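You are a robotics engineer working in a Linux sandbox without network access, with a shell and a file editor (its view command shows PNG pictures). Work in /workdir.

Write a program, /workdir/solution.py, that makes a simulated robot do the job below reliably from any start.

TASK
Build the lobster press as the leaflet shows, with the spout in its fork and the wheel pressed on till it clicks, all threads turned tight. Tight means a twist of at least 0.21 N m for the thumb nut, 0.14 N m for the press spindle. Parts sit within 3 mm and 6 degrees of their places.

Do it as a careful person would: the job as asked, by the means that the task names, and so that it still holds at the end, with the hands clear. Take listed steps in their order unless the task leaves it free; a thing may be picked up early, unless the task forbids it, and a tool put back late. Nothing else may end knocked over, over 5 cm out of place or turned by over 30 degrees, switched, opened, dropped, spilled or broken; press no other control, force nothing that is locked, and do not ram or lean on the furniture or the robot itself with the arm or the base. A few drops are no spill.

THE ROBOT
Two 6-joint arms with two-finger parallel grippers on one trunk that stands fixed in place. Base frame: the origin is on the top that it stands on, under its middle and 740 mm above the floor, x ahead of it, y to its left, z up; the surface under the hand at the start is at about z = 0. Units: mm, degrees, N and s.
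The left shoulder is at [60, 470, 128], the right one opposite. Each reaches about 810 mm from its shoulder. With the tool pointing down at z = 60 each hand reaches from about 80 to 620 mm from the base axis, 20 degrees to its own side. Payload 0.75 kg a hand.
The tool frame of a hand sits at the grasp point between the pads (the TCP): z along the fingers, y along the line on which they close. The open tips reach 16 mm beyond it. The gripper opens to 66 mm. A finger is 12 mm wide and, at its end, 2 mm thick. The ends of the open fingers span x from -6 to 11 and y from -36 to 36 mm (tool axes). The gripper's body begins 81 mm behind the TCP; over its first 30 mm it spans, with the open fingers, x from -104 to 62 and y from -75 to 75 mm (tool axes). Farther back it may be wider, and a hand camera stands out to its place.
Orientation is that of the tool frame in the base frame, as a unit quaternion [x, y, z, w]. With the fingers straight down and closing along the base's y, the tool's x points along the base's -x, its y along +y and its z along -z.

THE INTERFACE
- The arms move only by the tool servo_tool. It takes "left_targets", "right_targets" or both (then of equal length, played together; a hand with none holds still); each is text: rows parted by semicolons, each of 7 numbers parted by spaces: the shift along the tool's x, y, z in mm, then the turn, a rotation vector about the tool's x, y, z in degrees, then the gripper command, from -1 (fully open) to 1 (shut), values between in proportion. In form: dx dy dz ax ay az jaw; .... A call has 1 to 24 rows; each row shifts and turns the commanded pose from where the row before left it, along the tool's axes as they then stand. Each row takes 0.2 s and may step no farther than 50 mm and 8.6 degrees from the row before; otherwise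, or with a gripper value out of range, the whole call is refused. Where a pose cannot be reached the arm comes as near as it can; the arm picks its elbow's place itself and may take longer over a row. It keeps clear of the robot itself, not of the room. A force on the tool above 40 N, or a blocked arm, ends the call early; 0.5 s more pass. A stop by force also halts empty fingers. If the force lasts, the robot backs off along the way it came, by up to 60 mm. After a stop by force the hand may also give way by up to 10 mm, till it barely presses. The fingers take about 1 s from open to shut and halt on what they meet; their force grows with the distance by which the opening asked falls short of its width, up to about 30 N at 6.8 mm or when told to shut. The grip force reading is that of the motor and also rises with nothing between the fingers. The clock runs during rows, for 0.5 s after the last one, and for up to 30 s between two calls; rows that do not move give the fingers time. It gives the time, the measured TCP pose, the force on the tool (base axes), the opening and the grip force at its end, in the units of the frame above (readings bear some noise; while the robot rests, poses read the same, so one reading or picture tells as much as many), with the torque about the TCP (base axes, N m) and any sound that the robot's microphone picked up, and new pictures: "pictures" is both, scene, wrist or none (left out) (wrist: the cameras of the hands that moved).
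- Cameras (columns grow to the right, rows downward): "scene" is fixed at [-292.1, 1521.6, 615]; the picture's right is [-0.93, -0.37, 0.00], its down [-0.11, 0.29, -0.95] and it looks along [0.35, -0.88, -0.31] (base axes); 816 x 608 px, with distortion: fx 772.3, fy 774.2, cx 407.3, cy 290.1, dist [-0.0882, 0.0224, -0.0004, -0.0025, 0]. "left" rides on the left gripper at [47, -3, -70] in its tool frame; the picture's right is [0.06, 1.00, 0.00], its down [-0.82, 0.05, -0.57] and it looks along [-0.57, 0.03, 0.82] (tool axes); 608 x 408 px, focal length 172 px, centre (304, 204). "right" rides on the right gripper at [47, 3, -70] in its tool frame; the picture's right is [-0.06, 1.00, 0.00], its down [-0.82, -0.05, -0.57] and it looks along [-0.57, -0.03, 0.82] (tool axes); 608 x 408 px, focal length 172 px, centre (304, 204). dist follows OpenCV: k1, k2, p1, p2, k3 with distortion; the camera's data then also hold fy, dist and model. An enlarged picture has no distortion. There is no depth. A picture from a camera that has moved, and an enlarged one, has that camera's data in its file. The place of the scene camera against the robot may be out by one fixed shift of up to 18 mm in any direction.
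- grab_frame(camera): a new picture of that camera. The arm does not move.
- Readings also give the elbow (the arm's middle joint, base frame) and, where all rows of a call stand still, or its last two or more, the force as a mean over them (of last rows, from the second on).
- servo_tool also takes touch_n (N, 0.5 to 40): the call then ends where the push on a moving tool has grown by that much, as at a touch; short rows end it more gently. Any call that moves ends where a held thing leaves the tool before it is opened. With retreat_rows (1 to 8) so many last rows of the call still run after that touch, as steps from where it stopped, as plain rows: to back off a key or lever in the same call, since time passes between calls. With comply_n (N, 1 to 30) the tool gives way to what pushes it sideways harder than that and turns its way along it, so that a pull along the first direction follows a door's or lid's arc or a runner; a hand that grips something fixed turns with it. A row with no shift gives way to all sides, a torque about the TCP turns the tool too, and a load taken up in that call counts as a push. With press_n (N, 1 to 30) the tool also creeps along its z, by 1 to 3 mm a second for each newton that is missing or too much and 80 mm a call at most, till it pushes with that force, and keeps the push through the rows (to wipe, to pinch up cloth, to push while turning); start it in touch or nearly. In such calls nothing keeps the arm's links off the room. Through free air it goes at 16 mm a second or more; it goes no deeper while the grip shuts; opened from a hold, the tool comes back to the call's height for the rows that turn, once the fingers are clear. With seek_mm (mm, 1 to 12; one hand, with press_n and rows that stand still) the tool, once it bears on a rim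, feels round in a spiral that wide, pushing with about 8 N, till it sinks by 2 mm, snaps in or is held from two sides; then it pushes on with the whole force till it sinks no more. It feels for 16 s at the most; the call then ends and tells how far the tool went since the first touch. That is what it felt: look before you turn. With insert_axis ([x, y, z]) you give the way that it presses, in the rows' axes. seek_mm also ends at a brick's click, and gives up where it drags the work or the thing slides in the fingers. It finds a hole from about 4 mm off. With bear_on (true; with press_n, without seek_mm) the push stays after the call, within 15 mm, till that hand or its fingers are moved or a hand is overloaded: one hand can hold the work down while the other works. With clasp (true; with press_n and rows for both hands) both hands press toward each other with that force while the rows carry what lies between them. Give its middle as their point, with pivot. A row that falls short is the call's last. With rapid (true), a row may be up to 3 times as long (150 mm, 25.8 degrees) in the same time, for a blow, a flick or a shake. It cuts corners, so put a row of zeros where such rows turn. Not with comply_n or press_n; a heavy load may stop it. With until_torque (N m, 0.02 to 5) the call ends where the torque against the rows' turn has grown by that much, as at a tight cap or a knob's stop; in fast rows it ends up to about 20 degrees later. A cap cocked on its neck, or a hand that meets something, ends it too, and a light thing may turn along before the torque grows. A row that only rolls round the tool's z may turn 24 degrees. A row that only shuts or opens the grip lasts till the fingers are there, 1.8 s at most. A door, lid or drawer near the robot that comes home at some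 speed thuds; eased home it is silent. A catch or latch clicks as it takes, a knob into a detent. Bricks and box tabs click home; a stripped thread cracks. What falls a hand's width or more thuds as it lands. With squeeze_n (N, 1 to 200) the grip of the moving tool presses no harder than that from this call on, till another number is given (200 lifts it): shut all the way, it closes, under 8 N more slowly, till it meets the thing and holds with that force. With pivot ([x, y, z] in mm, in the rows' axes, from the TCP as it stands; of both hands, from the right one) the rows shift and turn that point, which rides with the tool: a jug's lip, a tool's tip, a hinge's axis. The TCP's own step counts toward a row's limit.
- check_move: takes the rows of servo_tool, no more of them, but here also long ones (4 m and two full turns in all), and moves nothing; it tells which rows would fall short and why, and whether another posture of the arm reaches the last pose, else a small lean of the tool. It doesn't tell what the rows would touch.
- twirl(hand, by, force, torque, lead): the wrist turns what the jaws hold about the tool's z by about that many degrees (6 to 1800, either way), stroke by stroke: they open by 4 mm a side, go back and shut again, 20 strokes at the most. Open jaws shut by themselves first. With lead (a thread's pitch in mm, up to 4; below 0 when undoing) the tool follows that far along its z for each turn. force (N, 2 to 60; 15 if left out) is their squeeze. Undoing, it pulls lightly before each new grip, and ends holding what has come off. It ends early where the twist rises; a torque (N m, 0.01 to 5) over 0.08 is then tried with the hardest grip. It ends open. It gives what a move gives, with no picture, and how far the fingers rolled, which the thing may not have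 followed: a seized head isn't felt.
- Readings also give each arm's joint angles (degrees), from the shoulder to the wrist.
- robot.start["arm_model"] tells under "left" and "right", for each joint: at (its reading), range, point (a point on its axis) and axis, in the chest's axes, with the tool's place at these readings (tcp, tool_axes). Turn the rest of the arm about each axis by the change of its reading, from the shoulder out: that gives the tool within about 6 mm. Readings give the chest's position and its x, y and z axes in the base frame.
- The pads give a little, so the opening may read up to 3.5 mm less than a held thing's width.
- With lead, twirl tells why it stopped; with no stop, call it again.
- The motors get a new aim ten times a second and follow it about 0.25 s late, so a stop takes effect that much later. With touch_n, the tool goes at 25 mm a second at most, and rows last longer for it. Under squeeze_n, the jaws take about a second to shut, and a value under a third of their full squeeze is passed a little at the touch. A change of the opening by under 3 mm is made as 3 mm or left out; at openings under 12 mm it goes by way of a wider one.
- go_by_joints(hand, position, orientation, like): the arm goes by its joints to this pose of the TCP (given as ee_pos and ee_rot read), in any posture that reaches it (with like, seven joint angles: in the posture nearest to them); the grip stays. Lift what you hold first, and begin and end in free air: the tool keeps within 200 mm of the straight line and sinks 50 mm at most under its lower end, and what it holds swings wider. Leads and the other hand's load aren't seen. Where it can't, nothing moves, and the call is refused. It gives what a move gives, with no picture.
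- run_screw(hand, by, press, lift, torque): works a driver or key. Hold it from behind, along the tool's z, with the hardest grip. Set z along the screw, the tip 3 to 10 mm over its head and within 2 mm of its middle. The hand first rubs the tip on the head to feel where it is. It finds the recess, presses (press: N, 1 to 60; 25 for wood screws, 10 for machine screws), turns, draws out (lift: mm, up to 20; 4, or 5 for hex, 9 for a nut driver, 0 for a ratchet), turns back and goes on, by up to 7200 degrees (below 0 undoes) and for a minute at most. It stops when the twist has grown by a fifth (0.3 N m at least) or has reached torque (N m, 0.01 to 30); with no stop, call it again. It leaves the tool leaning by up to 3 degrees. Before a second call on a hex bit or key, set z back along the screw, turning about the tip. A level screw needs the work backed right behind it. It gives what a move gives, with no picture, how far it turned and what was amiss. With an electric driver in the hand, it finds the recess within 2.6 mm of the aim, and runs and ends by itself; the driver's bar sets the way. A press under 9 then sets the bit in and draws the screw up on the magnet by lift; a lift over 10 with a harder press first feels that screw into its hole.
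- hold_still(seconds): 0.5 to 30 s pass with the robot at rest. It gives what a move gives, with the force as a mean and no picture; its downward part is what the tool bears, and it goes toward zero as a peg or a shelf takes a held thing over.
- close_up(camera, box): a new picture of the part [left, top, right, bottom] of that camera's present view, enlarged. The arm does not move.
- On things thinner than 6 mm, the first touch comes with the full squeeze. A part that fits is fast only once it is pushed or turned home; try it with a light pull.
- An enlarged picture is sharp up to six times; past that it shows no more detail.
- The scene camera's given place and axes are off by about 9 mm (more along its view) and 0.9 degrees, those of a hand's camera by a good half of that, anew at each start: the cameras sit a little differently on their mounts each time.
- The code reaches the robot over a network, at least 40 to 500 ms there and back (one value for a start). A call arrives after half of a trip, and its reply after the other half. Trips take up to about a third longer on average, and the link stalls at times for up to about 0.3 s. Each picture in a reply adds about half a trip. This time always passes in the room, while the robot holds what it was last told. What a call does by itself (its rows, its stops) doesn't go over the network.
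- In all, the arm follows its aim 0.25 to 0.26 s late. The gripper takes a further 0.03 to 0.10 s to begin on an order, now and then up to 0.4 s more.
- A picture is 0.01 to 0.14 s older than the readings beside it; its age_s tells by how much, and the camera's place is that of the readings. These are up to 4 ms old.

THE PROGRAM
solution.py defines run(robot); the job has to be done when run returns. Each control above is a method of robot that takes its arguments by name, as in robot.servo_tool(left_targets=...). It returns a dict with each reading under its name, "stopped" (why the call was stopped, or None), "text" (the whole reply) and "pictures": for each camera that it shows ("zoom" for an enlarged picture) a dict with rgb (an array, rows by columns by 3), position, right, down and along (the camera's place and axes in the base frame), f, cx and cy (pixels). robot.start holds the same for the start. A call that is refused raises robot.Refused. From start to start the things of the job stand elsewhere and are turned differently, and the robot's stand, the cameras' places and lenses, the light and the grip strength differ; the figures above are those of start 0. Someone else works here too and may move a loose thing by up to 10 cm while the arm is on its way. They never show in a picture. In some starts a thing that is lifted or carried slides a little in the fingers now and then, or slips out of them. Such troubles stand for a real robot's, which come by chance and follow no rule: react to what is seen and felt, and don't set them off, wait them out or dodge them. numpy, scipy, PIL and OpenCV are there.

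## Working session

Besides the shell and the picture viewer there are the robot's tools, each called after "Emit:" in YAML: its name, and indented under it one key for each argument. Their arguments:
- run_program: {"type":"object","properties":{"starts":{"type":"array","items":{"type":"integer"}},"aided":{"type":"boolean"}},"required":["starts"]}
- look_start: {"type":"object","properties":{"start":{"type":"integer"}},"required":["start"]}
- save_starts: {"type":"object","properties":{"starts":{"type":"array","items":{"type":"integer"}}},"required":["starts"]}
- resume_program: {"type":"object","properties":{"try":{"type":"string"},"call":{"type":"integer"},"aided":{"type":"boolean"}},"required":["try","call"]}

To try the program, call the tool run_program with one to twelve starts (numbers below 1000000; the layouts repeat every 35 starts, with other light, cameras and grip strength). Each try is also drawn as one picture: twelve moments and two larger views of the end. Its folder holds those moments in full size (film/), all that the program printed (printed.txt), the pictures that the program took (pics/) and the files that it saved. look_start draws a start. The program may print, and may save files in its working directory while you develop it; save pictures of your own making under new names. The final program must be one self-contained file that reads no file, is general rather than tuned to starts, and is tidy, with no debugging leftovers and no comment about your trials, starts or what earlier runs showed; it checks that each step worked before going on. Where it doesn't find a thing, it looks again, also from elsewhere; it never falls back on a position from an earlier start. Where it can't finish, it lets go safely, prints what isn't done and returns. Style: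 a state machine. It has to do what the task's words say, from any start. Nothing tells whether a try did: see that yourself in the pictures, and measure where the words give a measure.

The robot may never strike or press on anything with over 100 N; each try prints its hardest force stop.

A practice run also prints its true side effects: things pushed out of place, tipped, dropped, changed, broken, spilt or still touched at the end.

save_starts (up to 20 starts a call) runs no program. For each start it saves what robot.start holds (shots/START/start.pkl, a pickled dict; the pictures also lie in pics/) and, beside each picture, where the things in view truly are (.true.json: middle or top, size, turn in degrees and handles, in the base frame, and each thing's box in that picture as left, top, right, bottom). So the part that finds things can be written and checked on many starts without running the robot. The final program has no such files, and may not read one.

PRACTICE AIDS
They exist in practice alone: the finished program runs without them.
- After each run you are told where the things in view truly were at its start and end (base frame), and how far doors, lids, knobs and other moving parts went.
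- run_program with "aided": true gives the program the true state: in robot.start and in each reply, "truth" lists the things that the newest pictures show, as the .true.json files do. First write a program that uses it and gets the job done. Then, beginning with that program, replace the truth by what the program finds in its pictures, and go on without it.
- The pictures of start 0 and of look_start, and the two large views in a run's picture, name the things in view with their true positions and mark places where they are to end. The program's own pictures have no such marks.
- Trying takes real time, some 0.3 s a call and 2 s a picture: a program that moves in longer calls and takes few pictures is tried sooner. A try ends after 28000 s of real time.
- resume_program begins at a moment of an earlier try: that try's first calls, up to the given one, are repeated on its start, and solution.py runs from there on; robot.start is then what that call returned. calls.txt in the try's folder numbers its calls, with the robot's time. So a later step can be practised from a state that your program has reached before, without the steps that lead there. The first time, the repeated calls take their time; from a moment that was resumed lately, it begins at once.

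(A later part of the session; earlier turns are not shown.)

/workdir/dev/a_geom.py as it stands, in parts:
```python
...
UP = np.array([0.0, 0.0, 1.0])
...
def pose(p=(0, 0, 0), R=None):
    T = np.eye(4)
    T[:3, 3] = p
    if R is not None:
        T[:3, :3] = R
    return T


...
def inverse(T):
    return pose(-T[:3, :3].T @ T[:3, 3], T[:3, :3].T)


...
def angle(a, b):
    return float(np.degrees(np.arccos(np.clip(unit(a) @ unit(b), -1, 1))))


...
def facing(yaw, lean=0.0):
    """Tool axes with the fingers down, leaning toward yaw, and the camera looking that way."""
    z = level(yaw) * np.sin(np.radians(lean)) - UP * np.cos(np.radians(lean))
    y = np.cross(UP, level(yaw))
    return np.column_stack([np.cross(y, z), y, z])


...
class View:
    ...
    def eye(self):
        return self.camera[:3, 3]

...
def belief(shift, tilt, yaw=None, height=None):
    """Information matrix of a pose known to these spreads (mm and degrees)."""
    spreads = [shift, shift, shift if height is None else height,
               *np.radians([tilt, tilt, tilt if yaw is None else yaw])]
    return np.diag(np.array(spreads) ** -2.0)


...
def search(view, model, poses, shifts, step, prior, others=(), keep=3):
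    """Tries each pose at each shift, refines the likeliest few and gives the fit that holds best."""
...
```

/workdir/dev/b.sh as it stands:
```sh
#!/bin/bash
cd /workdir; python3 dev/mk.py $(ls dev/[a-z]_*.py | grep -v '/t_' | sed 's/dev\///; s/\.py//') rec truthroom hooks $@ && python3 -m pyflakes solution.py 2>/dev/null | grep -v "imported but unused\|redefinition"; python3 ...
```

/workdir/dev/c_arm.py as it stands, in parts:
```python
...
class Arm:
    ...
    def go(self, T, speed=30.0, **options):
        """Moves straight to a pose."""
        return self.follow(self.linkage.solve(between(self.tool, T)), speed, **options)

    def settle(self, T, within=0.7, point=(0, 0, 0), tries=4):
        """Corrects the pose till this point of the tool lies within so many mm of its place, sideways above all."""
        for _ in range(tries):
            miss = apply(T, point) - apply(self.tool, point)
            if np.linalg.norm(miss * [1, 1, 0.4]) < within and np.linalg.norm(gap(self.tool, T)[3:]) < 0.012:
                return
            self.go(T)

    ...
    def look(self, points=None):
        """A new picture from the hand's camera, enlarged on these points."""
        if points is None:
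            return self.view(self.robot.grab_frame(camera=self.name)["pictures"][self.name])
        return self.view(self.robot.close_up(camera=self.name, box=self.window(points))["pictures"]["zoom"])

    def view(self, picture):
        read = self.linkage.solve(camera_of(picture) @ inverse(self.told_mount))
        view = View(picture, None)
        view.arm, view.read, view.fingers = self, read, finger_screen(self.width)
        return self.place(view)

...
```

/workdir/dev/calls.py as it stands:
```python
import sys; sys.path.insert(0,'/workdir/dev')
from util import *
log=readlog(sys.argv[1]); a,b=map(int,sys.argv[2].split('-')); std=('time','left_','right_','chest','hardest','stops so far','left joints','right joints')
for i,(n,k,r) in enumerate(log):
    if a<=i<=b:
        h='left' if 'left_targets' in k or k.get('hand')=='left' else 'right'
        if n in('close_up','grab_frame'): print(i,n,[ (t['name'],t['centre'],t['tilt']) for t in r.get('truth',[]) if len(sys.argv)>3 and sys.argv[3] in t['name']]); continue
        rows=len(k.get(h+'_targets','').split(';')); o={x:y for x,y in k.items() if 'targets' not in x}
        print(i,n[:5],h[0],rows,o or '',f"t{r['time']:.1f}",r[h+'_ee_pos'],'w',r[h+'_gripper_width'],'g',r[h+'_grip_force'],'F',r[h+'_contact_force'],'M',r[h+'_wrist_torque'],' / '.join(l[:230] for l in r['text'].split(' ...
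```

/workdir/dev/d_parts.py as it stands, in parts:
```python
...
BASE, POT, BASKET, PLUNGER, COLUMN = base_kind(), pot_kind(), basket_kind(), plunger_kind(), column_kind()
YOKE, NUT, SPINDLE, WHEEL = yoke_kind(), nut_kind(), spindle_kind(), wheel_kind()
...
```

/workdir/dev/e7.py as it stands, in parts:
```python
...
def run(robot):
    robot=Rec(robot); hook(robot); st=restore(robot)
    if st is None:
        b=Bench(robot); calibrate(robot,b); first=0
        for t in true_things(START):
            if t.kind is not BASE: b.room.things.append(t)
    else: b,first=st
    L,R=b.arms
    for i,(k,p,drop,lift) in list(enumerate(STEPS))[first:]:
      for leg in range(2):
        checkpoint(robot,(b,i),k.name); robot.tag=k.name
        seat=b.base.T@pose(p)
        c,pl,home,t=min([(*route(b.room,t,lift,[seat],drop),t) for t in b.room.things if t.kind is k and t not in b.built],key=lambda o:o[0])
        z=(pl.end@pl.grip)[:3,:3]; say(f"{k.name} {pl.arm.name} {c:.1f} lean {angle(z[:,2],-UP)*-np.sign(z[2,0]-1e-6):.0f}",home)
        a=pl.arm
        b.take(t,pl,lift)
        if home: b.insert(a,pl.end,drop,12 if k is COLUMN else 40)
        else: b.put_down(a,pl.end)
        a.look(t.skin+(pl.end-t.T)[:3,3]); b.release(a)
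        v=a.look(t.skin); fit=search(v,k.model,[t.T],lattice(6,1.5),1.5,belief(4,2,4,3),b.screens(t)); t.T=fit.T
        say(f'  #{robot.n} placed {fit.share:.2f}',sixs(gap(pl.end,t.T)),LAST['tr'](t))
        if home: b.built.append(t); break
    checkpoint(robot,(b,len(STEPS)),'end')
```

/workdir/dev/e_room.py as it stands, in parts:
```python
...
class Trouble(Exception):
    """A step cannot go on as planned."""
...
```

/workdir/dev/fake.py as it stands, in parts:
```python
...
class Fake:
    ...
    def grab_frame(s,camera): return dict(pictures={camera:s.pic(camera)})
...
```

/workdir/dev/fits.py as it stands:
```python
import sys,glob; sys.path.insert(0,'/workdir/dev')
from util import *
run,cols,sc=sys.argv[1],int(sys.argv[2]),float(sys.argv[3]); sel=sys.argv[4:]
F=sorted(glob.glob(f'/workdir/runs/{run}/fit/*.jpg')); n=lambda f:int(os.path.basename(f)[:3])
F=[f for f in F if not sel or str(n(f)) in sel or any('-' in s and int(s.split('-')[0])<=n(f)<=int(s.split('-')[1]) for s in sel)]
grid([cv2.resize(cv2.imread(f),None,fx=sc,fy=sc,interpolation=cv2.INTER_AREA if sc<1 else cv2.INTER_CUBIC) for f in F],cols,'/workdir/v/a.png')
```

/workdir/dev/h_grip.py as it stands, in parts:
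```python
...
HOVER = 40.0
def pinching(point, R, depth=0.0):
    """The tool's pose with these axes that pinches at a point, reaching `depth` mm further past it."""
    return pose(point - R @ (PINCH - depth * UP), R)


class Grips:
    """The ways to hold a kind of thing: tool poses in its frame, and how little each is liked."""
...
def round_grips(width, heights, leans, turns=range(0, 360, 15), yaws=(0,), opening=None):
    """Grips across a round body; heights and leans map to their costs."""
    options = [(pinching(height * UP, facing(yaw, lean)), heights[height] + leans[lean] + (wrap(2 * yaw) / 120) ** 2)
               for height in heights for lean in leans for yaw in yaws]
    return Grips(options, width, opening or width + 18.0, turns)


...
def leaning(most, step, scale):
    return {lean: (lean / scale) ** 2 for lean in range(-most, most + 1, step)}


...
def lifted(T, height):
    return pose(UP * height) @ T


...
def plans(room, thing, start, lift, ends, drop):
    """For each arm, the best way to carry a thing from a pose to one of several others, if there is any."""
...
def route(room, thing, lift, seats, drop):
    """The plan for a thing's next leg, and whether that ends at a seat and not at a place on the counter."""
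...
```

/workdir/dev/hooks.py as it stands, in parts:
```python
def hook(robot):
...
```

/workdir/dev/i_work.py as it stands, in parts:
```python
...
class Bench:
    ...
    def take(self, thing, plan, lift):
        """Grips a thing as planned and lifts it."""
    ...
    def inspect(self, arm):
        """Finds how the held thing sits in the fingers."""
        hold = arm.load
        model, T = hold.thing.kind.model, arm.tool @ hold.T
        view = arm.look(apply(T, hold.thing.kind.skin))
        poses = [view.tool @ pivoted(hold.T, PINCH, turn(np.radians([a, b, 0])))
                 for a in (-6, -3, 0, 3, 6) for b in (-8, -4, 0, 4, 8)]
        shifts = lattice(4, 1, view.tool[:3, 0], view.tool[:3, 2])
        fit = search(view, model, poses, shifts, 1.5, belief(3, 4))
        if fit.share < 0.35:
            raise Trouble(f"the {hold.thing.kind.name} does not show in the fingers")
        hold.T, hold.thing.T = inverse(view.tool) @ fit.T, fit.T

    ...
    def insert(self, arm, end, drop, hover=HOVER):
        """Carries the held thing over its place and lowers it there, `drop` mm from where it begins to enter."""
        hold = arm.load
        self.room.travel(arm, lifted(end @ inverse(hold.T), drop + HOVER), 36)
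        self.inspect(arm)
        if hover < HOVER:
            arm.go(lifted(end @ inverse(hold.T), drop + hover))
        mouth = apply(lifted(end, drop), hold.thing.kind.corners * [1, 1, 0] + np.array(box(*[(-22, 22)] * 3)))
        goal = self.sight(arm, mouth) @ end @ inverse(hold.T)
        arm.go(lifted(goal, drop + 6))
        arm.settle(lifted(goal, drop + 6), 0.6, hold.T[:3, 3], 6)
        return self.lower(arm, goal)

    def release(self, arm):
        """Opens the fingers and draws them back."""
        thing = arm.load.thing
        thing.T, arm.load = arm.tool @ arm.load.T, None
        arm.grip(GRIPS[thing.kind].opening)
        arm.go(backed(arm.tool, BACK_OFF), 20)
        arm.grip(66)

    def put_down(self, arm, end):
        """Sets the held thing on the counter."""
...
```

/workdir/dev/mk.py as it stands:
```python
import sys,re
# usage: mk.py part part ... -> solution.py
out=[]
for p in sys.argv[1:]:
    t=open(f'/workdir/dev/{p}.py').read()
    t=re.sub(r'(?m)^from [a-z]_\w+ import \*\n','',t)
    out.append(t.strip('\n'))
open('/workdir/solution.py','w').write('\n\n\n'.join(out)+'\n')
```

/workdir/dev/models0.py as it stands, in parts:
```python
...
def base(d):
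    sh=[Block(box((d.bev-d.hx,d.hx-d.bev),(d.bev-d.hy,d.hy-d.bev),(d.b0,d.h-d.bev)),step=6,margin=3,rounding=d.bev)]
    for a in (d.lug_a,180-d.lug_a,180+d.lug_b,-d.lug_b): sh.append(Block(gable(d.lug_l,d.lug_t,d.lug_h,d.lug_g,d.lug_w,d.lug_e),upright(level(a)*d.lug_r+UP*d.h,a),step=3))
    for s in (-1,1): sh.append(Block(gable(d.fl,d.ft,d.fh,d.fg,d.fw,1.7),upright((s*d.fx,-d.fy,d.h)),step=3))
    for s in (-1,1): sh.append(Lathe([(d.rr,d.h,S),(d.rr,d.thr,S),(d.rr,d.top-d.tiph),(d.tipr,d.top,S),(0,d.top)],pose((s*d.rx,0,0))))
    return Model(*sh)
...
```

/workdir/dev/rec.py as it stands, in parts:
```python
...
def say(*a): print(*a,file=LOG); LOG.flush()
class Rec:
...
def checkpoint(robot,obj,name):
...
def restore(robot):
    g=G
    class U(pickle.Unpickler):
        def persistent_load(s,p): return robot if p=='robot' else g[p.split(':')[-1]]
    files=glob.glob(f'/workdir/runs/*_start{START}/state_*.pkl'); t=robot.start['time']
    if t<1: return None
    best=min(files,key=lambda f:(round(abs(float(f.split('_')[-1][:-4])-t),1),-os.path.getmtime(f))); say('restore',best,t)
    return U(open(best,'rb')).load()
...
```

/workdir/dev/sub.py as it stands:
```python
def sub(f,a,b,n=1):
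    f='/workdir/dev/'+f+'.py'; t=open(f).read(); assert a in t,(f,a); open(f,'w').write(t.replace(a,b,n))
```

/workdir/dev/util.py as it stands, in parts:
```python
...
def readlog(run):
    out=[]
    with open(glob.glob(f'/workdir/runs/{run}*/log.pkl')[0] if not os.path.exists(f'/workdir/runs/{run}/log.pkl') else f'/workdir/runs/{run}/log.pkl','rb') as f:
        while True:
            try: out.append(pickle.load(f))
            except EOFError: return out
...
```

View /workdir/v/a.png

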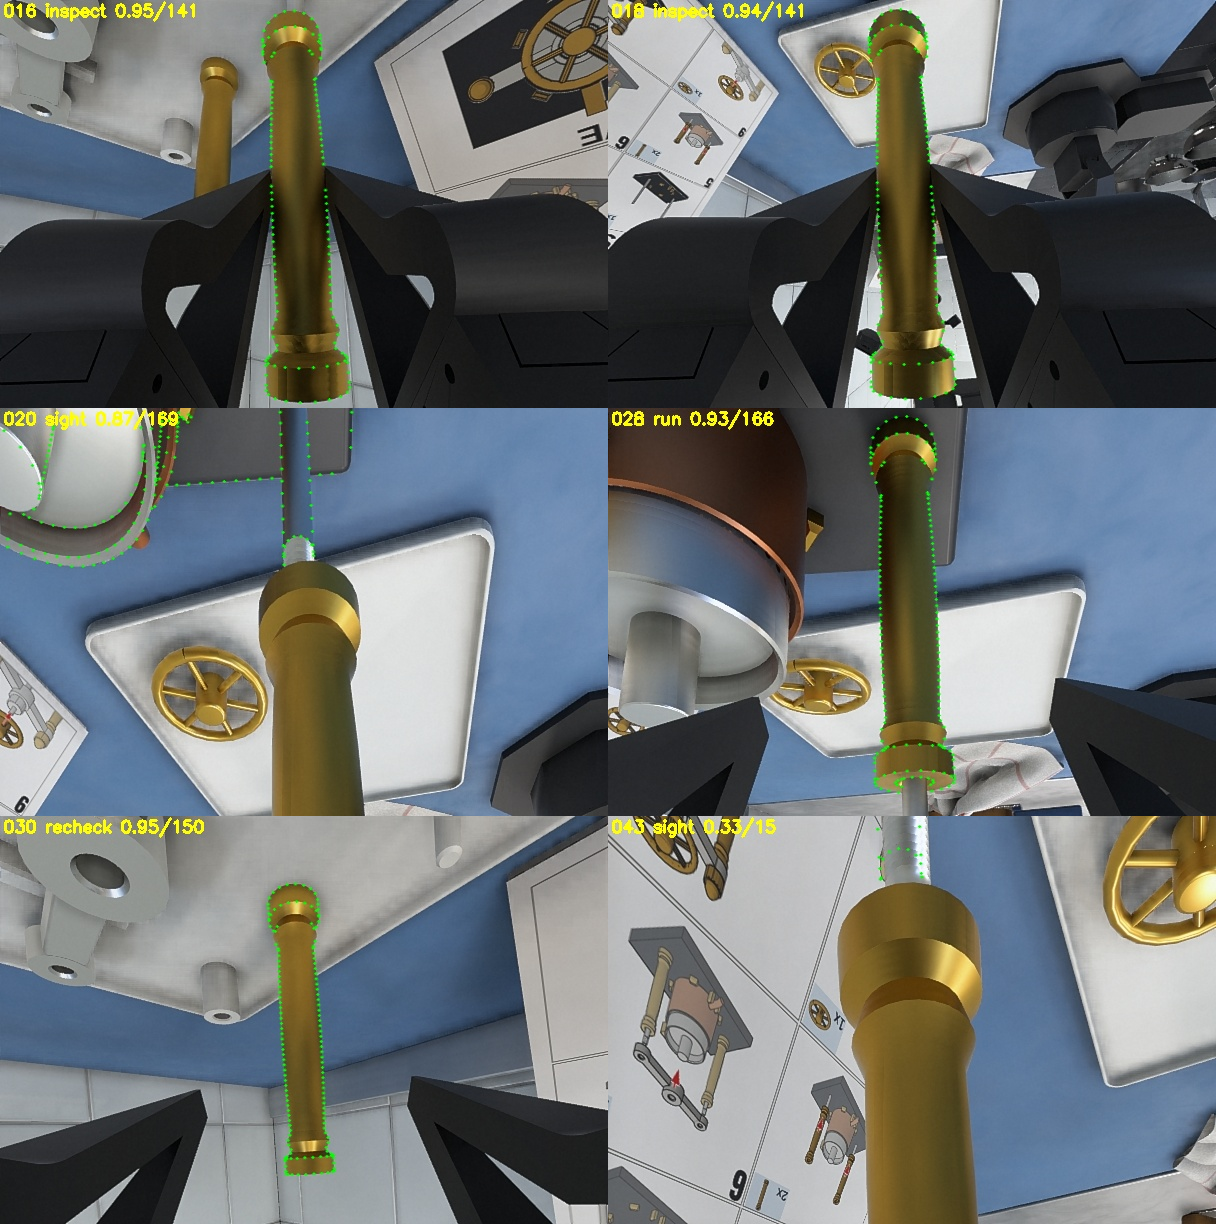

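```bash
cd /workdir && cat dev/dimfit.py; sed -n 1,20p dev/models0.py
```

```text
from util import *
def dimfit(builder,d,free,obs,spreads=(5,3,2,1.5,1.2,1.2),sig=2.0,pri=None,verbose=True):
    """obs: list of dict(v=view,g=group key,rel=fixed pose applied after group pose, prior); poses dict g->T"""
    views,poses=obs; d=dict(d); d0=dict(d); keys=list(poses); P0={k:poses[k].copy() for k in keys}
    n=len(free)
    for spread in spreads:
        cache={}
        def mods(o):
            k=o.get('arg')
            if k not in cache: cache[k]=[builder(d,k)]+[builder({**d,f:d[f]+1e-3},k) for f in free]
            return cache[k]
        Js=[];ms=[];ws=[];sh=[]
        for o in views:
            v=o['v']; T=poses[o['g']]; M=mods(o)
            idx,pts,px,nr=v.outline(M[0],T,o.get('others',()))
            if len(idx)<4: sh.append((0,0)); continue
            miss,w=nearest_edges(v.contrast(px,nr,int(2.5*spread)+2),spread)
            c=v.local(pts); sl=(np.c_[nr,-(nr*c[:,:2]).sum(1)/c[:,2]]*(v.f/c[:,2:]))@v.camera[:3,:3].T
            J=np.zeros((len(idx),n+6*len(keys))); k=keys.index(o['g'])
            J[:,n+6*k:n+6*k+6]=np.c_[sl,np.cross(pts-T[:3,3],sl)]
            eye=apply(inverse(T),v.eye); p0=M[0].all_edges(eye)[0]
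            for i in range(n):
                p1=M[i+1].all_edges(eye)[0]
                if p1.shape==p0.shape:
                    dp=(p1-p0)[idx]/1e-3
                    if np.abs(dp).max()<200: J[:,i]=((dp@T[:3,:3].T)*sl).sum(1)
            Js.append(J);ms.append(miss);ws.append(w); sh.append((np.mean((abs(miss)<1.3)&(w>.15)),len(idx)))
        J=np.vstack(Js);m=np.concatenate(ms);wt=np.concatenate(ws)
        H0=np.zeros((J.shape[1],)*2); pull=np.zeros(J.shape[1])
        for i,f in enumerate(free): H0[i,i]=sig**-2; pull[i]=d0[f]-d[f]
        for k,g in enumerate(keys):
            s=slice(n+6*k,n+6*k+6); H0[s,s]=(pri[g] if isinstance(pri,dict) else pri); pull[s]=gap(poses[g],P0[g])
        x=np.zeros(J.shape[1])
        for _ in range(6):
            w=wt/(1+((m-J@x)/(.6*spread))**2)**2/(1+.25*spread**2); H=J.T@(J*w[:,None])+H0; x=np.linalg.solve(H,J.T@(w*m)+H0@pull)
        for i,f in enumerate(free): d[f]+=x[i]
        for k,g in enumerate(keys): poses[g]=nudged(poses[g],x[n+6*k:n+6*k+6])
    sd=np.sqrt(np.diag(np.linalg.inv(H)))
    if verbose:
        print(' '.join(f'{f}={d[f]:.2f}({sd[i]:.2f})' for i,f in enumerate(free))); print('share',' '.join(f'{a:.2f}/{b}' for a,b in sh[:30]))
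    return d,poses
from a_geom import *
S=1
D=dict(
 base=dict(h=20.5,hx=109.3,hy=65.3,bev=3.0,b0=5.0,lug_r=50.8,lug_a=45.,lug_b=38.,lug_l=8.,lug_t=3.65,lug_h=7.,lug_g=10.3,lug_w=2.0,lug_e=1.75,fx=10.5,fy=56.,ft=3.,fl=6.,fh=17.,fg=20.,fw=1.3,rx=85.,rr=3.9,top=184.,thr=170.,tipr=2.9,tiph=2.4),
 pot=dict(R=46.0,r=43.1,h=62.0,floor=3.0,hx=5.7,hy=73.0,hz0=42.8,hz1=59.6,sr=5.7,sz=16.0,sl=68.0),
 basket=dict(R=41.5,r=38.5,h=84.,band=58.,foot=6.),
 plunger=dict(R=37.0,t=4.0,t2=8.0,r=11.0,h=41.5),
 column=dict(R=12.5,f=8.0,neck=8.5,nz=11.0,bead=10.8,bz=16.0,r0=8.7,z0=21.0,r1=9.9,h=135.0,bore=4.4,ch=6.0),
 yoke=dict(L=85.0,R=19.8,H=22.0,r=14.0,h=14.0,w=8.5,bh=13.4,b0=0.8,bore=4.5,ch=6.0,Bore=6.4,Ch=8.0,z0=0.0),
 nut=dict(R=13.8,h=14.0,r=11.6,H=28.0,c=14.0),
 spindle=dict(r=5.0,p=36.0,tr=6.3,c0=47.5,c1=67.0,R=15.0,sr=3.7,H=80.0,cb=1.0),
 wheel=dict(R=40.0,t=4.0,z=16.0,hr=11.8,H=30.0,hb=0.8,sr=2.6,sz=16.0),
 tray=dict(hx=125.4,hy=135.5,h=14.2,t=2.,b0=6.),
)
class N:
    def __init__(s,d): s.__dict__.update(d)
ALONG_Y=about([1,0,0],-90); ALONG_X=about([0,1,0],90)
def gable(l,t,h,g,w,e=0): return box((-t,t),(-l,l),(0,h))+box((-w,w),(-l+e,l-e),(g,))
def base(d):
    sh=[Block(box((d.bev-d.hx,d.hx-d.bev),(d.bev-d.hy,d.hy-d.bev),(d.b0,d.h-d.bev)),step=6,margin=3,rounding=d.bev)]
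```

```bash
cd /workdir && python3 - <<'E'
import sys; sys.path.insert(0,'dev')
from sub import sub
sub('i_work','''        if hover < HOVER:
            arm.go(lifted(end @ inverse(hold.T), drop + hover))
''','''        arm.settle(lifted(end @ inverse(hold.T), drop + hover), 2.0 if hover < HOVER else 8.0)
''')
sub('i_work','''        if fit.share < 0.35:
            raise Trouble("the press''','''        if fit.count < 30:
            return np.eye(4)
        if fit.share < 0.35:
            raise Trouble("the press''')
sub('e7','12 if k is COLUMN','15 if k is COLUMN')
E
dev/b.sh e7; grep -n "call 28\|^28" runs/019_start19/calls.txt | head; tail -18 runs/019_start19/calls.txt | cut -c1-80
```

```text
28:28 63.7 s close_up
133 204.7 s servo_tool
134 206.3 s servo_tool
135 206.4 s close_up
136 211.2 s servo_tool
137 211.3 s close_up
138 212.5 s servo_tool
139 212.6 s close_up
140 214.1 s servo_tool
141 215.1 s servo_tool
142 216.8 s servo_tool
143 217.6 s servo_tool
144 218.8 s servo_tool
145 220.5 s servo_tool
146 220.6 s close_up
147 225.6 s servo_tool
148 225.7 s close_up
149 226.9 s servo_tool
150 227.0 s close_up
```

```bash
cd /workdir && cat > dev/cp.sh <<'E'
#!/bin/bash
# checkpoints with absolute call numbers
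python3 - "$1" <<'P'
import sys,re
r='/workdir/runs/'+sys.argv[1]; n=len([l for l in open(r+'/calls.txt') if l[0].isdigit()])
sys.path.insert(0,'/workdir/dev'); from util import readlog
off=n-(len(readlog(sys.argv[1]))-1)
print('offset',off,[(m[1],int(m[2])+off) for m in re.finditer(r'CHECKPOINT (\S+) call (\d+)',open(r+'/dev.txt').read())])
P
E
chmod +x dev/cp.sh; dev/cp.sh 019_start19
```

```text
offset 107 [('column', 107), ('column', 135)]
```

Emit:
resume_program:
  try: "019_start19"
  call: 135

```text
start 19: the program ran to its end; ended at 359 s after 114 calls; force stops 0; side effects: none; picture: runs/020_start19/film.png
truly, at the start (base frame, mm): press base middle [370.0, 83.0, 92.0], turned 169.0 degrees; juice pot middle [295.0, 391.0, 35.0], turned -90.0 degrees; shell basket middle [263.0, 274.0, 46.0], turned -90.0 degrees; plunger middle [421.0, 396.0, 25.0], turned -90.0 degrees; column middle [453.0, -125.0, 72.0], turned -90.0 degrees; column middle [453.0, -200.0, 72.0], turned -90.0 degrees; yoke middle [368.0, -200.0, 25.0], turned -90.0 degrees; thumb nut middle [282.0, -190.0, 18.0], turned 0.0 degrees; thumb nut middle [299.0, -339.0, 14.0], turned 74.0 degrees; press spindle middle [396.0, -65.0, 17.0], turned 74.0 degrees; hand wheel middle [401.0, 278.0, 19.0], turned -90.0 degrees; peg drainer middle [363.0, -200.0, 17.0], turned -90.0 degrees; pot tray middle [333.0, 336.0, 8.0], turned -90.0 degrees; lobster press leaflet middle [621.0, 85.0, 133.0], turned -91.0 degrees
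truly, at the end (base frame, mm): press base middle [370.0, 83.0, 92.0], turned 169.0 degrees; juice pot middle [371.0, 85.0, 53.0], turned 169.0 degrees; shell basket middle [371.0, 81.0, 68.0], turned -157.0 degrees; plunger middle [370.0, 81.0, 111.0], turned 169.0 degrees; column middle [287.0, 98.0, 90.0], turned 33.0 degrees; column middle [453.0, 67.0, 90.0], turned 9.0 degrees; yoke middle [370.0, 82.0, 168.0], turned 169.0 degrees; thumb nut middle [346.0, 28.0, 35.0], turned 163.0 degrees; thumb nut middle [299.0, -339.0, 14.0], turned 74.0 degrees; press spindle middle [396.0, -65.0, 17.0], turned 70.0 degrees; hand wheel middle [401.0, 278.0, 19.0], turned -90.0 degrees; pot tray middle [333.0, 336.0, 8.0], turned -90.0 degrees; napkin middle [310.0, 641.0, 16.0], its own corners [[349.0, 653.0, 1.0], [399.0, 598.0, 15.0], [298.0, 469.0, 1.0], [214.0, 746.0, 1.0]], 37% lying open; peg drainer middle [363.0, -200.0, 17.0], turned -90.0 degrees; lobster press leaflet middle [621.0, 85.0, 133.0], turned -91.0 degrees
```

```bash
cd /workdir && grep -v settle runs/020_start19/dev.txt; dev/cp.sh 020_start19; ls runs/020_start19/fit | tr '\n' ' '; python3 dev/fits.py 020_start19 3 0.75 25-200
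```

```text
restore /workdir/runs/019_start19/state_206.30.pkl 206.4
== CHECKPOINT column call 0 t 206.4
column right 2.4 lean 58 True
  #2 recheck column True share 0.95/150 grade 0.82 
  #4 recheck column True share 0.97/150 grade 0.82 
  #12 inspect w 20.1 F [ 0.5  0.5 -5.4] share 0.96/146 moved [-0.1 -0.1 0.4 0.2 -0.7 -0.3] pinch [ 0.39  0.35 -0.4 ] 
  #14 inspect w 20.1 F [-4.7 -5.1 -5.3] share 0.99/146 moved [0.2 -0.1 0.4 0.0 -0.3 -0.0] pinch [ 0.42 -0.07  0.02] 
  #16 sight share 0.29/14 [0.0 0.0 0.0 0.0 0.0 0.0]
   # 23 STOP stopped in row 11 (right hand): the force on the tool changed by as much as was asked; the commanded pose now lies on the row's line, as far along as 
   # 24 STOP stopped in row 2 (right hand): the force on the tool changed by as much as was asked; the commanded pose now lies on the row's line, as far along as t
   # 25 STOP stopped in row 1 (right hand): the force on the tool changed by as much as was asked; the commanded pose now lies on the row's line, as far along as t
   # 26 STOP stopped in row 1 (right hand): the force on the tool changed by as much as was asked; the commanded pose now lies on the row's line, as far along as t
  #26 lower left 59.9 [1.0 1.4 59.9 0.3 -0.6 0.5] F [-1.4 -2.6  0. ] w 19.9
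  #31 placed 0.32 [-0.6 -2.7 59.8 0.1 -1.2 0.5] 
== CHECKPOINT yoke call 31 t 248.2
yoke right 3.0 lean -10 False
  #33 recheck yoke True share 0.83/283 grade 0.68 
  #35 recheck yoke True share 0.83/275 grade 0.66 
  #45 inspect w 37.7 F [-0.4  0.2 -7.9] share 0.90/229 moved [-2.1 0.8 -0.1 -1.0 -0.4 0.7] pinch [-2.03  0.66 -0.11] 
  #47 inspect w 37.7 F [ 1.1  1.3 -2.6] share 0.94/230 moved [0.1 -0.6 -0.1 1.3 0.0 -0.0] pinch [ 0.14 -0.31 -0.16] 
   # 49 STOP stopped in row 3 (right hand): the force on the tool changed by as much as was asked; the commanded pose now lies on the row's line, as far along as t
   # 50 STOP stopped in row 1 (right hand): the force on the tool changed by as much as was asked; the commanded pose now lies on the row's line, as far along as t
  #50 lower left 4.5 [0.7 -0.8 4.5 -0.1 -0.1 0.1] F [ 0.3 -0.9 -2.5] w 37.7
  #55 placed 0.84 [0.9 -0.6 -0.0 -0.0 0.1 0.1] 
== CHECKPOINT yoke call 55 t 279.6
yoke left 0.5 lean -10 True
  #58 recheck yoke True share 0.86/227 grade 0.72 
  #68 inspect w 39.6 F [ 0.1 -1.4 -6.9] share 0.95/242 moved [-0.5 0.0 0.8 0.5 -0.3 -0.1] pinch [-0.49  0.1   0.79] 
  #71 inspect w 39.6 F [ 4.8 -7.2 -1.3] share 0.86/243 moved [-0.1 0.2 -0.0 -0.4 -0.2 -0.2] pinch [-0.07  0.15  0.  ] 
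  #73 sight share 0.83/258 [-0.1 -0.5 0.3 0.2 -0.2 -0.2]
  #76 lower left 1.5 [0.9 0.8 1.5 -0.2 -0.4 0.4] F [ 0.7 -1.4  1.4] w 39.6
  #81 placed 0.85 [0.1 -0.9 1.9 0.7 -0.4 0.0] 
== CHECKPOINT nut call 81 t 316.2
nut right 2.2 lean -30 True
  #84 recheck nut True share 0.52/93 grade 0.46 
  #93 inspect w 26.4 F [-0.5 -0.6 -3.8] share 0.89/54 moved [-1.2 -1.1 0.9 6.8 3.8 0.4] pinch [-1.81 -0.09  0.68] 
  #96 inspect w 26.2 F [-1.2 -1.8 -1.4] share 0.76/55 moved [1.2 1.0 0.2 -5.8 6.1 0.3] pinch [ 0.16  0.07 -0.37] 
  #101 sight share 0.78/424 [0.1 1.8 -0.4 -0.4 -0.4 -0.1]
   # 109 STOP stopped in row 2 (right hand): the force on the tool changed by as much as was asked; the commanded pose now lies on the row's line, as far along as t
  #109 lower left 13.4 [-2.4 -5.5 13.4 0.0 -0.1 -0.0] F [-3.8 -7.7 -4.6] w 26.0
  #114 placed 0.28 [-0.2 -0.5 11.6 -1.1 -0.4 -0.2] 
== CHECKPOINT end call 114 t 358.6
offset 135 [('column', 135), ('yoke', 166), ('yoke', 190), ('nut', 216), ('end', 249)]
002.jpg 004.jpg 012.jpg 014.jpg 016.jpg 031.jpg 033.jpg 035.jpg 045.jpg 047.jpg 055.jpg 058.jpg 068.jpg 071.jpg 073.jpg 081.jpg 084.jpg 093.jpg 096.jpg 101.jpg 114.jpg 
```

View /workdir/v/a.png

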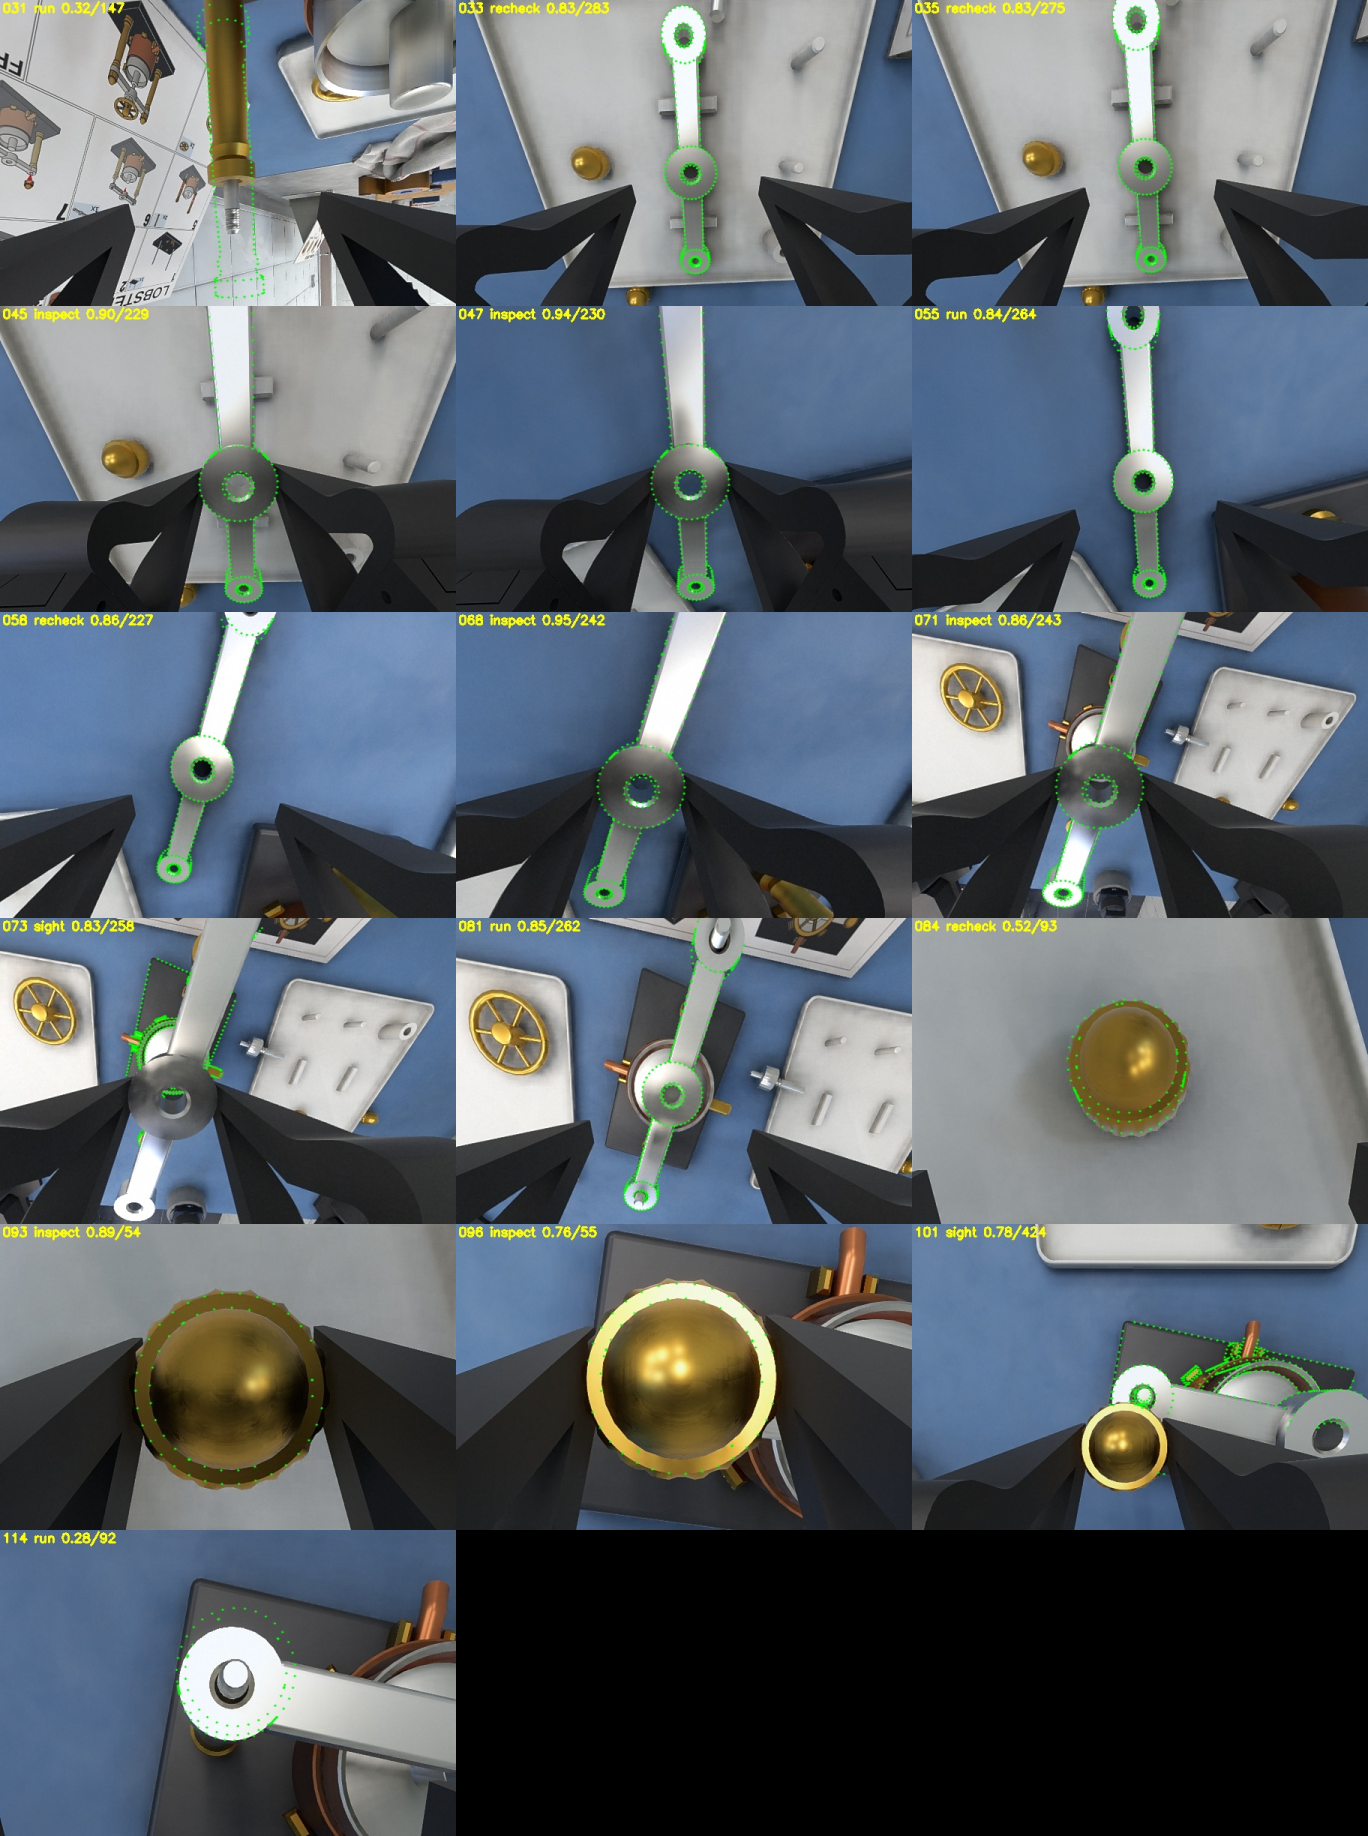

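```bash
cd /workdir && python3 dev/calls.py 020_start19 95-113 | cut -c1-170; grep -A12 "#96" runs/020_start19/dev.txt | cut -c1-150;  python3 dev/calls.py 020_start19 17-27 | cut -c1-170; python3 - <<'E'
import sys; sys.path.insert(0,'/workdir/dev')
from util import *
log=readlog('020_start19')
for i in (22,23,100,102,108,109): print(i,log[i][2]['right_joint angles'], log[i][1]['right_targets'][:200])
E
```

```text
95 servo r 1  t341.4 [286.8, 93.6, 235.4] w 26.2 g 33.3 F [-1.2, -1.8, -1.4] M [0.01, -0.05, -0.01] 
96 close_up []
97 servo r 2  t343.0 [281.5, 77.1, 233.3] w 26.2 g 32.6 F [-0.6, -2.4, -0.9] M [0.04, -0.06, -0.02] 
98 servo r 1  t343.8 [279.6, 77.6, 229.3] w 26.2 g 33.0 F [-0.2, -1.2, -0.6] M [-0.01, 0.01, 0.01] 
99 servo r 1  t344.6 [279.5, 77.2, 225.2] w 26.2 g 33.1 F [-1.0, -2.6, -1.9] M [0.07, -0.07, -0.02] 
100 servo r 1  t345.4 [279.5, 77.2, 220.7] w 26.2 g 33.0 F [-1.4, -3.7, -1.8] M [0.07, -0.03, -0.01] 
101 close_up []
102 servo r 1  t346.7 [284.5, 88.0, 198.9] w 26.2 g 33.4 F [-2.4, -4.4, 3.7] M [0.16, 0.0, 0.01] 
103 servo r 1  t347.6 [284.6, 88.4, 198.7] w 26.2 g 33.3 F [-0.4, -0.6, 7.2] M [0.0, 0.01, 0.01] 
104 servo r 1  t348.4 [284.6, 90.9, 198.5] w 26.2 g 33.0 F [-1.0, -3.8, 7.2] M [0.12, 0.0, 0.07] 
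105 servo r 1  t349.3 [284.8, 91.3, 198.5] w 26.2 g 33.3 F [-0.3, -0.3, 7.5] M [0.21, -0.04, -0.04] 
106 servo r 1  t350.1 [284.8, 91.3, 198.5] w 26.2 g 33.2 F [1.3, 4.1, 13.3] M [0.11, 0.08, 0.01] 
107 servo r 1  t350.9 [284.7, 91.2, 198.4] w 26.2 g 33.6 F [2.5, 4.3, 13.5] M [0.2, 0.0, 0.03] 
108 servo r 1  t351.8 [284.6, 90.5, 197.8] w 26.2 g 33.0 F [0.9, 2.1, 14.6] M [0.31, -0.07, -0.08] 
109 servo r 2 {'touch_n': 9.0} t353.3 [284.5, 89.2, 198.4] w 26.0 g 32.8 F [-3.8, -7.7, -4.6] M [0.06, -0.03, -0.07] stopped in row 2 (right hand): the force on the tool 
110 close_up []
111 servo r 1  t355.4 [284.2, 88.9, 199.1] w 45.1 g 0.0 F [-3.7, -5.8, -2.8] M [0.05, -0.08, -0.04] heard: thud
112 servo r 5  t357.0 [280.6, 58.3, 259.4] w 45.1 g 0.1 F [3.7, 8.1, 3.7] M [0.05, -0.08, -0.02] 
113 servo r 1  t358.6 [280.4, 57.3, 262.5] w 66.0 g 0.2 F [-2.3, -6.8, -3.6] M [0.08, -0.07, -0.01] 
  #96 inspect w 26.2 F [-1.2 -1.8 -1.4] share 0.76/55 moved [1.2 1.0 0.2 -5.8 6.1 0.3] pinch [ 0.16  0.07 -0.37] 
  #100 settle [-7.6 -15.7 -19.5 -2.0 1.0 -0.1] F [-1.4 -3.7 -1.8]
  #101 sight share 0.78/424 [0.1 1.8 -0.4 -0.4 -0.4 -0.1]
  #108 settle [-2.3 -4.3 -8.2 -1.3 0.7 -0.2] F [ 0.9  2.1 14.6]
   # 109 STOP stopped in row 2 (right hand): the force on the tool changed by as much as was asked; the commanded pose now lies on the row's line, as 
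  #109 lower left 13.4 [-2.4 -5.5 13.4 0.0 -0.1 -0.0] F [-3.8 -7.7 -4.6] w 26.0
  #114 placed 0.28 [-0.2 -0.5 11.6 -1.1 -0.4 -0.2] 
== CHECKPOINT end call 114 t 358.6
17 servo r 1  t229.1 [449.6, 65.1, 263.5] w 20.1 g 33.2 F [4.5, 5.1, -0.4] M [-0.06, -0.03, 0.02] 
18 servo r 1  t230.0 [450.7, 63.6, 262.5] w 20.1 g 33.0 F [4.1, 6.1, -2.8] M [0.01, -0.06, 0.0] 
19 servo r 1  t231.0 [449.8, 64.2, 262.8] w 20.1 g 33.2 F [3.4, 4.9, -2.4] M [0.0, -0.05, -0.02] 
20 servo r 1  t231.8 [448.9, 63.0, 264.8] w 20.1 g 32.9 F [1.8, 2.5, -4.9] M [-0.05, 0.1, 0.04] 
21 servo r 1  t232.7 [449.1, 63.5, 269.4] w 20.1 g 32.8 F [-3.6, -4.6, -4.7] M [-0.03, 0.02, 0.04] 
22 servo r 1  t233.5 [450.2, 62.8, 266.5] w 20.1 g 32.9 F [1.6, 1.7, -1.6] M [-0.1, 0.07, 0.06] 
23 servo r 16 {'touch_n': 9.0} t239.6 [449.5, 63.8, 167.0] w 20.1 g 33.2 F [-3.7, -1.5, -3.6] M [0.19, -0.06, -0.04] stopped in row 11 (right hand): the force on the tool
24 servo r 8 {'touch_n': 9.0} t241.0 [449.7, 63.9, 163.0] w 20.1 g 32.9 F [-2.0, -2.7, -3.5] M [0.04, -0.04, -0.03] stopped in row 2 (right hand): the force on the tool c
25 servo r 7 {'touch_n': 9.0} t242.3 [449.4, 64.1, 158.1] w 19.9 g 32.9 F [-1.6, -1.8, -2.2] M [-0.04, 0.0, 0.0] stopped in row 1 (right hand): the force on the tool chan
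26 servo r 7 {'touch_n': 9.0} t243.5 [449.9, 65.0, 156.2] w 19.9 g 32.8 F [-1.4, -2.6, 0.0] M [-0.06, 0.04, 0.08] stopped in row 1 (right hand): the force on the tool cha
27 close_up []
22 [50.3, 29.0, 0.0, 58.2, 19.1, 38.6, -22.2] 7.6941 -0.0072 3.7288 0.0114 0.8891 0.2255 1.0000
23 [50.3, 31.4, 0.0, 73.6, 33.5, 22.3, -38.7] -6.3608 1.9317 -7.9413 -0.0540 -1.3895 -0.4560 1.0000;9.6452 0.1098 6.3056 -0.0380 0.0069 -0.0309 1.0000;21.0786 -0.6979 16.5445 -0.1942 1.2882 0.2451 1.0000;9.6516 0.0030 6.2875 -0.0279 0.0073 -0.022
100 [65.5, 48.4, 0.0, 16.2, 8.0, 99.5, 155.3] -1.7505 -0.0163 3.3732 -0.0084 -0.7093 0.5220 1.0000
102 [65.6, 51.5, 0.0, 14.7, 7.5, 97.7, 154.9] 2.1295 4.0200 33.6385 -0.2925 -0.6531 -0.6286 1.0000
108 [65.8, 52.6, 0.0, 12.7, 7.3, 98.1, 155.3] -1.8608 -0.0248 3.1524 0.4668 -0.4639 0.0342 1.0000
109 [65.8, 45.3, 0.0, 27.2, 7.1, 89.6, 153.8] -1.5006 0.3389 3.0954 -0.4896 0.4089 -0.6102 1.0000;-0.5866 0.8664 7.9290 -0.2525 0.6754 -0.2447 1.0000
```

```bash
cd /workdir && python3 - <<'E'
import sys; sys.path.insert(0,'dev')
from sub import sub
sub('h_grip','''    NUT: round_grips(27.2, {9: 0}, leaning(40, 10, 30)),
''','''    NUT: Grips([(pinching(9 * UP, facing(0, lean)) @ pose((2.5, 0, 0)), abs(lean) / 3) for lean in (0, -10, 10, -20, 20)],
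               27.2, 40.0, range(0, 360, 15)),
''')
sub('i_work','''        fit = search(view, model, poses, shifts, 1.5, belief(3, 4))
''','''        if hold.thing.kind is NUT:
            poses = [view.tool @ hold.T]
        fit = search(view, model, poses, shifts, 1.5, belief(3, 0.5 if hold.thing.kind is NUT else 4))
''')
E
cat > dev/e9.py <<'E'
def run(robot):
    robot=Rec(robot); hook(robot); b,first=restore(robot); L,R=b.arms
    k,p,drop,lift=NUT,(85,0,169),15,25
    seat=b.base.T@pose(p)
    for leg in range(2):
        c,pl,home,t=min([(*route(b.room,t,lift,[seat],drop),t) for t in b.room.things if t.kind is k and t not in b.built],key=lambda o:o[0])
        z=(pl.end@pl.grip)[:3,:3]; say(f"{k.name} {pl.arm.name} {c:.1f} lean {angle(z[:,2],-UP)*-np.sign(z[2,0]-1e-6):.0f}",home)
        a=pl.arm
        b.take(t,pl,lift)
        if home: break
        b.put_down(a,pl.end); b.release(a)
    checkpoint(robot,(b,a,pl.end),'held')
    left=b.insert(a,pl.end,drop); a.look(t.skin+(pl.end-t.T)[:3,3]); robot.grab_frame(camera='scene')
    checkpoint(robot,(b,a,pl.end),'touch')
E
dev/b.sh e9
```

```text
(no output)
```

Emit:
resume_program:
  try: "020_start19"
  call: 216

```text
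start 19: the program crashed; ended at 377 s after 37 calls; force stops 0; side effects: none; picture: runs/021_start19/film.png
truly, at the start (base frame, mm): press base middle [370.0, 83.0, 92.0], turned 169.0 degrees; juice pot middle [295.0, 391.0, 35.0], turned -90.0 degrees; shell basket middle [263.0, 274.0, 46.0], turned -90.0 degrees; plunger middle [421.0, 396.0, 25.0], turned -90.0 degrees; column middle [453.0, -125.0, 72.0], turned -90.0 degrees; column middle [453.0, -200.0, 72.0], turned -90.0 degrees; yoke middle [368.0, -200.0, 25.0], turned -90.0 degrees; thumb nut middle [282.0, -190.0, 18.0], turned 0.0 degrees; thumb nut middle [299.0, -339.0, 14.0], turned 74.0 degrees; press spindle middle [396.0, -65.0, 17.0], turned 74.0 degrees; hand wheel middle [401.0, 278.0, 19.0], turned -90.0 degrees; peg drainer middle [363.0, -200.0, 17.0], turned -90.0 degrees; pot tray middle [333.0, 336.0, 8.0], turned -90.0 degrees; lobster press leaflet middle [621.0, 85.0, 133.0], turned -91.0 degrees
truly, at the end (base frame, mm): press base middle [370.0, 83.0, 92.0], turned 169.0 degrees; juice pot middle [371.0, 85.0, 53.0], turned 169.0 degrees; shell basket middle [371.0, 81.0, 68.0], turned -157.0 degrees; plunger middle [370.0, 81.0, 111.0], turned 169.0 degrees; column middle [287.0, 98.0, 90.0], turned 33.0 degrees; column middle [453.0, 67.0, 90.0], turned 9.0 degrees; yoke middle [370.0, 82.0, 168.0], turned 169.0 degrees; thumb nut middle [263.0, -20.0, 14.0], turned -165.0 degrees; thumb nut middle [202.0, 1.0, 14.0], turned -29.0 degrees; press spindle middle [396.0, -65.0, 17.0], turned 73.0 degrees; hand wheel middle [401.0, 278.0, 19.0], turned -90.0 degrees; peg drainer middle [363.0, -200.0, 17.0], turned -90.0 degrees; pot tray middle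 [333.0, 336.0, 8.0], turned -90.0 degrees; napkin middle [310.0, 641.0, 16.0], its own corners [[349.0, 653.0, 1.0], [399.0, 598.0, 15.0], [298.0, 469.0, 1.0], [214.0, 746.0, 1.0]], 37% lying open; lobster press leaflet middle [621.0, 85.0, 133.0], turned -91.0 degrees
Traceback (most recent call last):
  File "solution.py", line 1622, in run
    left=b.insert(a,pl.end,drop); a.look(t.skin+(pl.end-t.T)[:3,3]); robot.grab_frame(camera='scene')
  File "solution.py", line 1458, in insert
    self.room.travel(arm, lifted(end @ inverse(hold.T), drop + HOVER), 36)
                                               ^^^^^^
AttributeError: 'NoneType' object has no attribute 'T'
```

```bash
cd /workdir && grep -v "settle" runs/021_start19/dev.txt | cut -c1-150; python3 - <<'E'
import sys; sys.path.insert(0,'dev')
from sub import sub
sub('e9',"    for leg in range(2):\n","    T=[t for t in b.room.things if t.kind is k and t not in b.built]\n    for leg in range(2):\n")
sub('e9',"for t in b.room.things if t.kind is k and t not in b.built],key=lambda o:o[0])","for t in T],key=lambda o:o[0]); T=[t]\n        if leg: pl=plans(b.room,t,t.T,lift,[seat],drop)[0]; home=True; c=pl.cost")
E
dev/b.sh e9
```

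```text
restore /workdir/runs/020_start19/state_316.20.pkl 316.3
nut right 4.0 lean 0 False
  #3 recheck nut True share 0.55/96 grade 0.50 
  #10 inspect w 26.0 F [ 0.1 -0.1 -4.3] share 0.61/66 moved [-2.7 -0.3 3.4 0.0 -0.1 0.0] pinch [-2.64 -0.28  3.38] 
  #12 inspect w 26.0 F [-1.3 -5.2 -0.9] share 0.53/66 moved [0.1 -0.0 -0.1 -0.0 0.0 -0.0] pinch [ 0.12 -0.03 -0.13] 
   # 14 STOP stopped in row 3 (right hand): the force on the tool changed by as much as was asked; the commanded pose now lies on the row's line, as f
  #14 lower left 1.3 [-0.8 -1.7 1.3 -0.5 0.1 -0.2] F [-1.6 -1.7 -0.6] w 26.0
nut right 4.4 lean 0 False
  #19 recheck nut True share 0.48/93 grade 0.46 
  #30 inspect w 27.0 F [-0.4  0.4 -4.1] share 0.36/75 moved [-1.5 -0.3 1.4 -0.1 0.0 0.0] pinch [-1.55 -0.3   1.43] 
  #32 inspect w 27.0 F [-1.1 -4.6 -1.2] share 0.37/78 moved [-1.8 0.6 3.0 -0.0 0.0 0.0] pinch [-1.84  0.57  2.97] 
   # 34 STOP stopped in row 2 (right hand): the force on the tool changed by as much as was asked; the commanded pose now lies on the row's line, as f
  #34 lower left -1.0 [-0.6 -2.6 -1.0 -0.6 -0.1 0.3] F [ 0.  -3.7 -0.2] w 27.0
== CHECKPOINT held call 37 t 377.4
```

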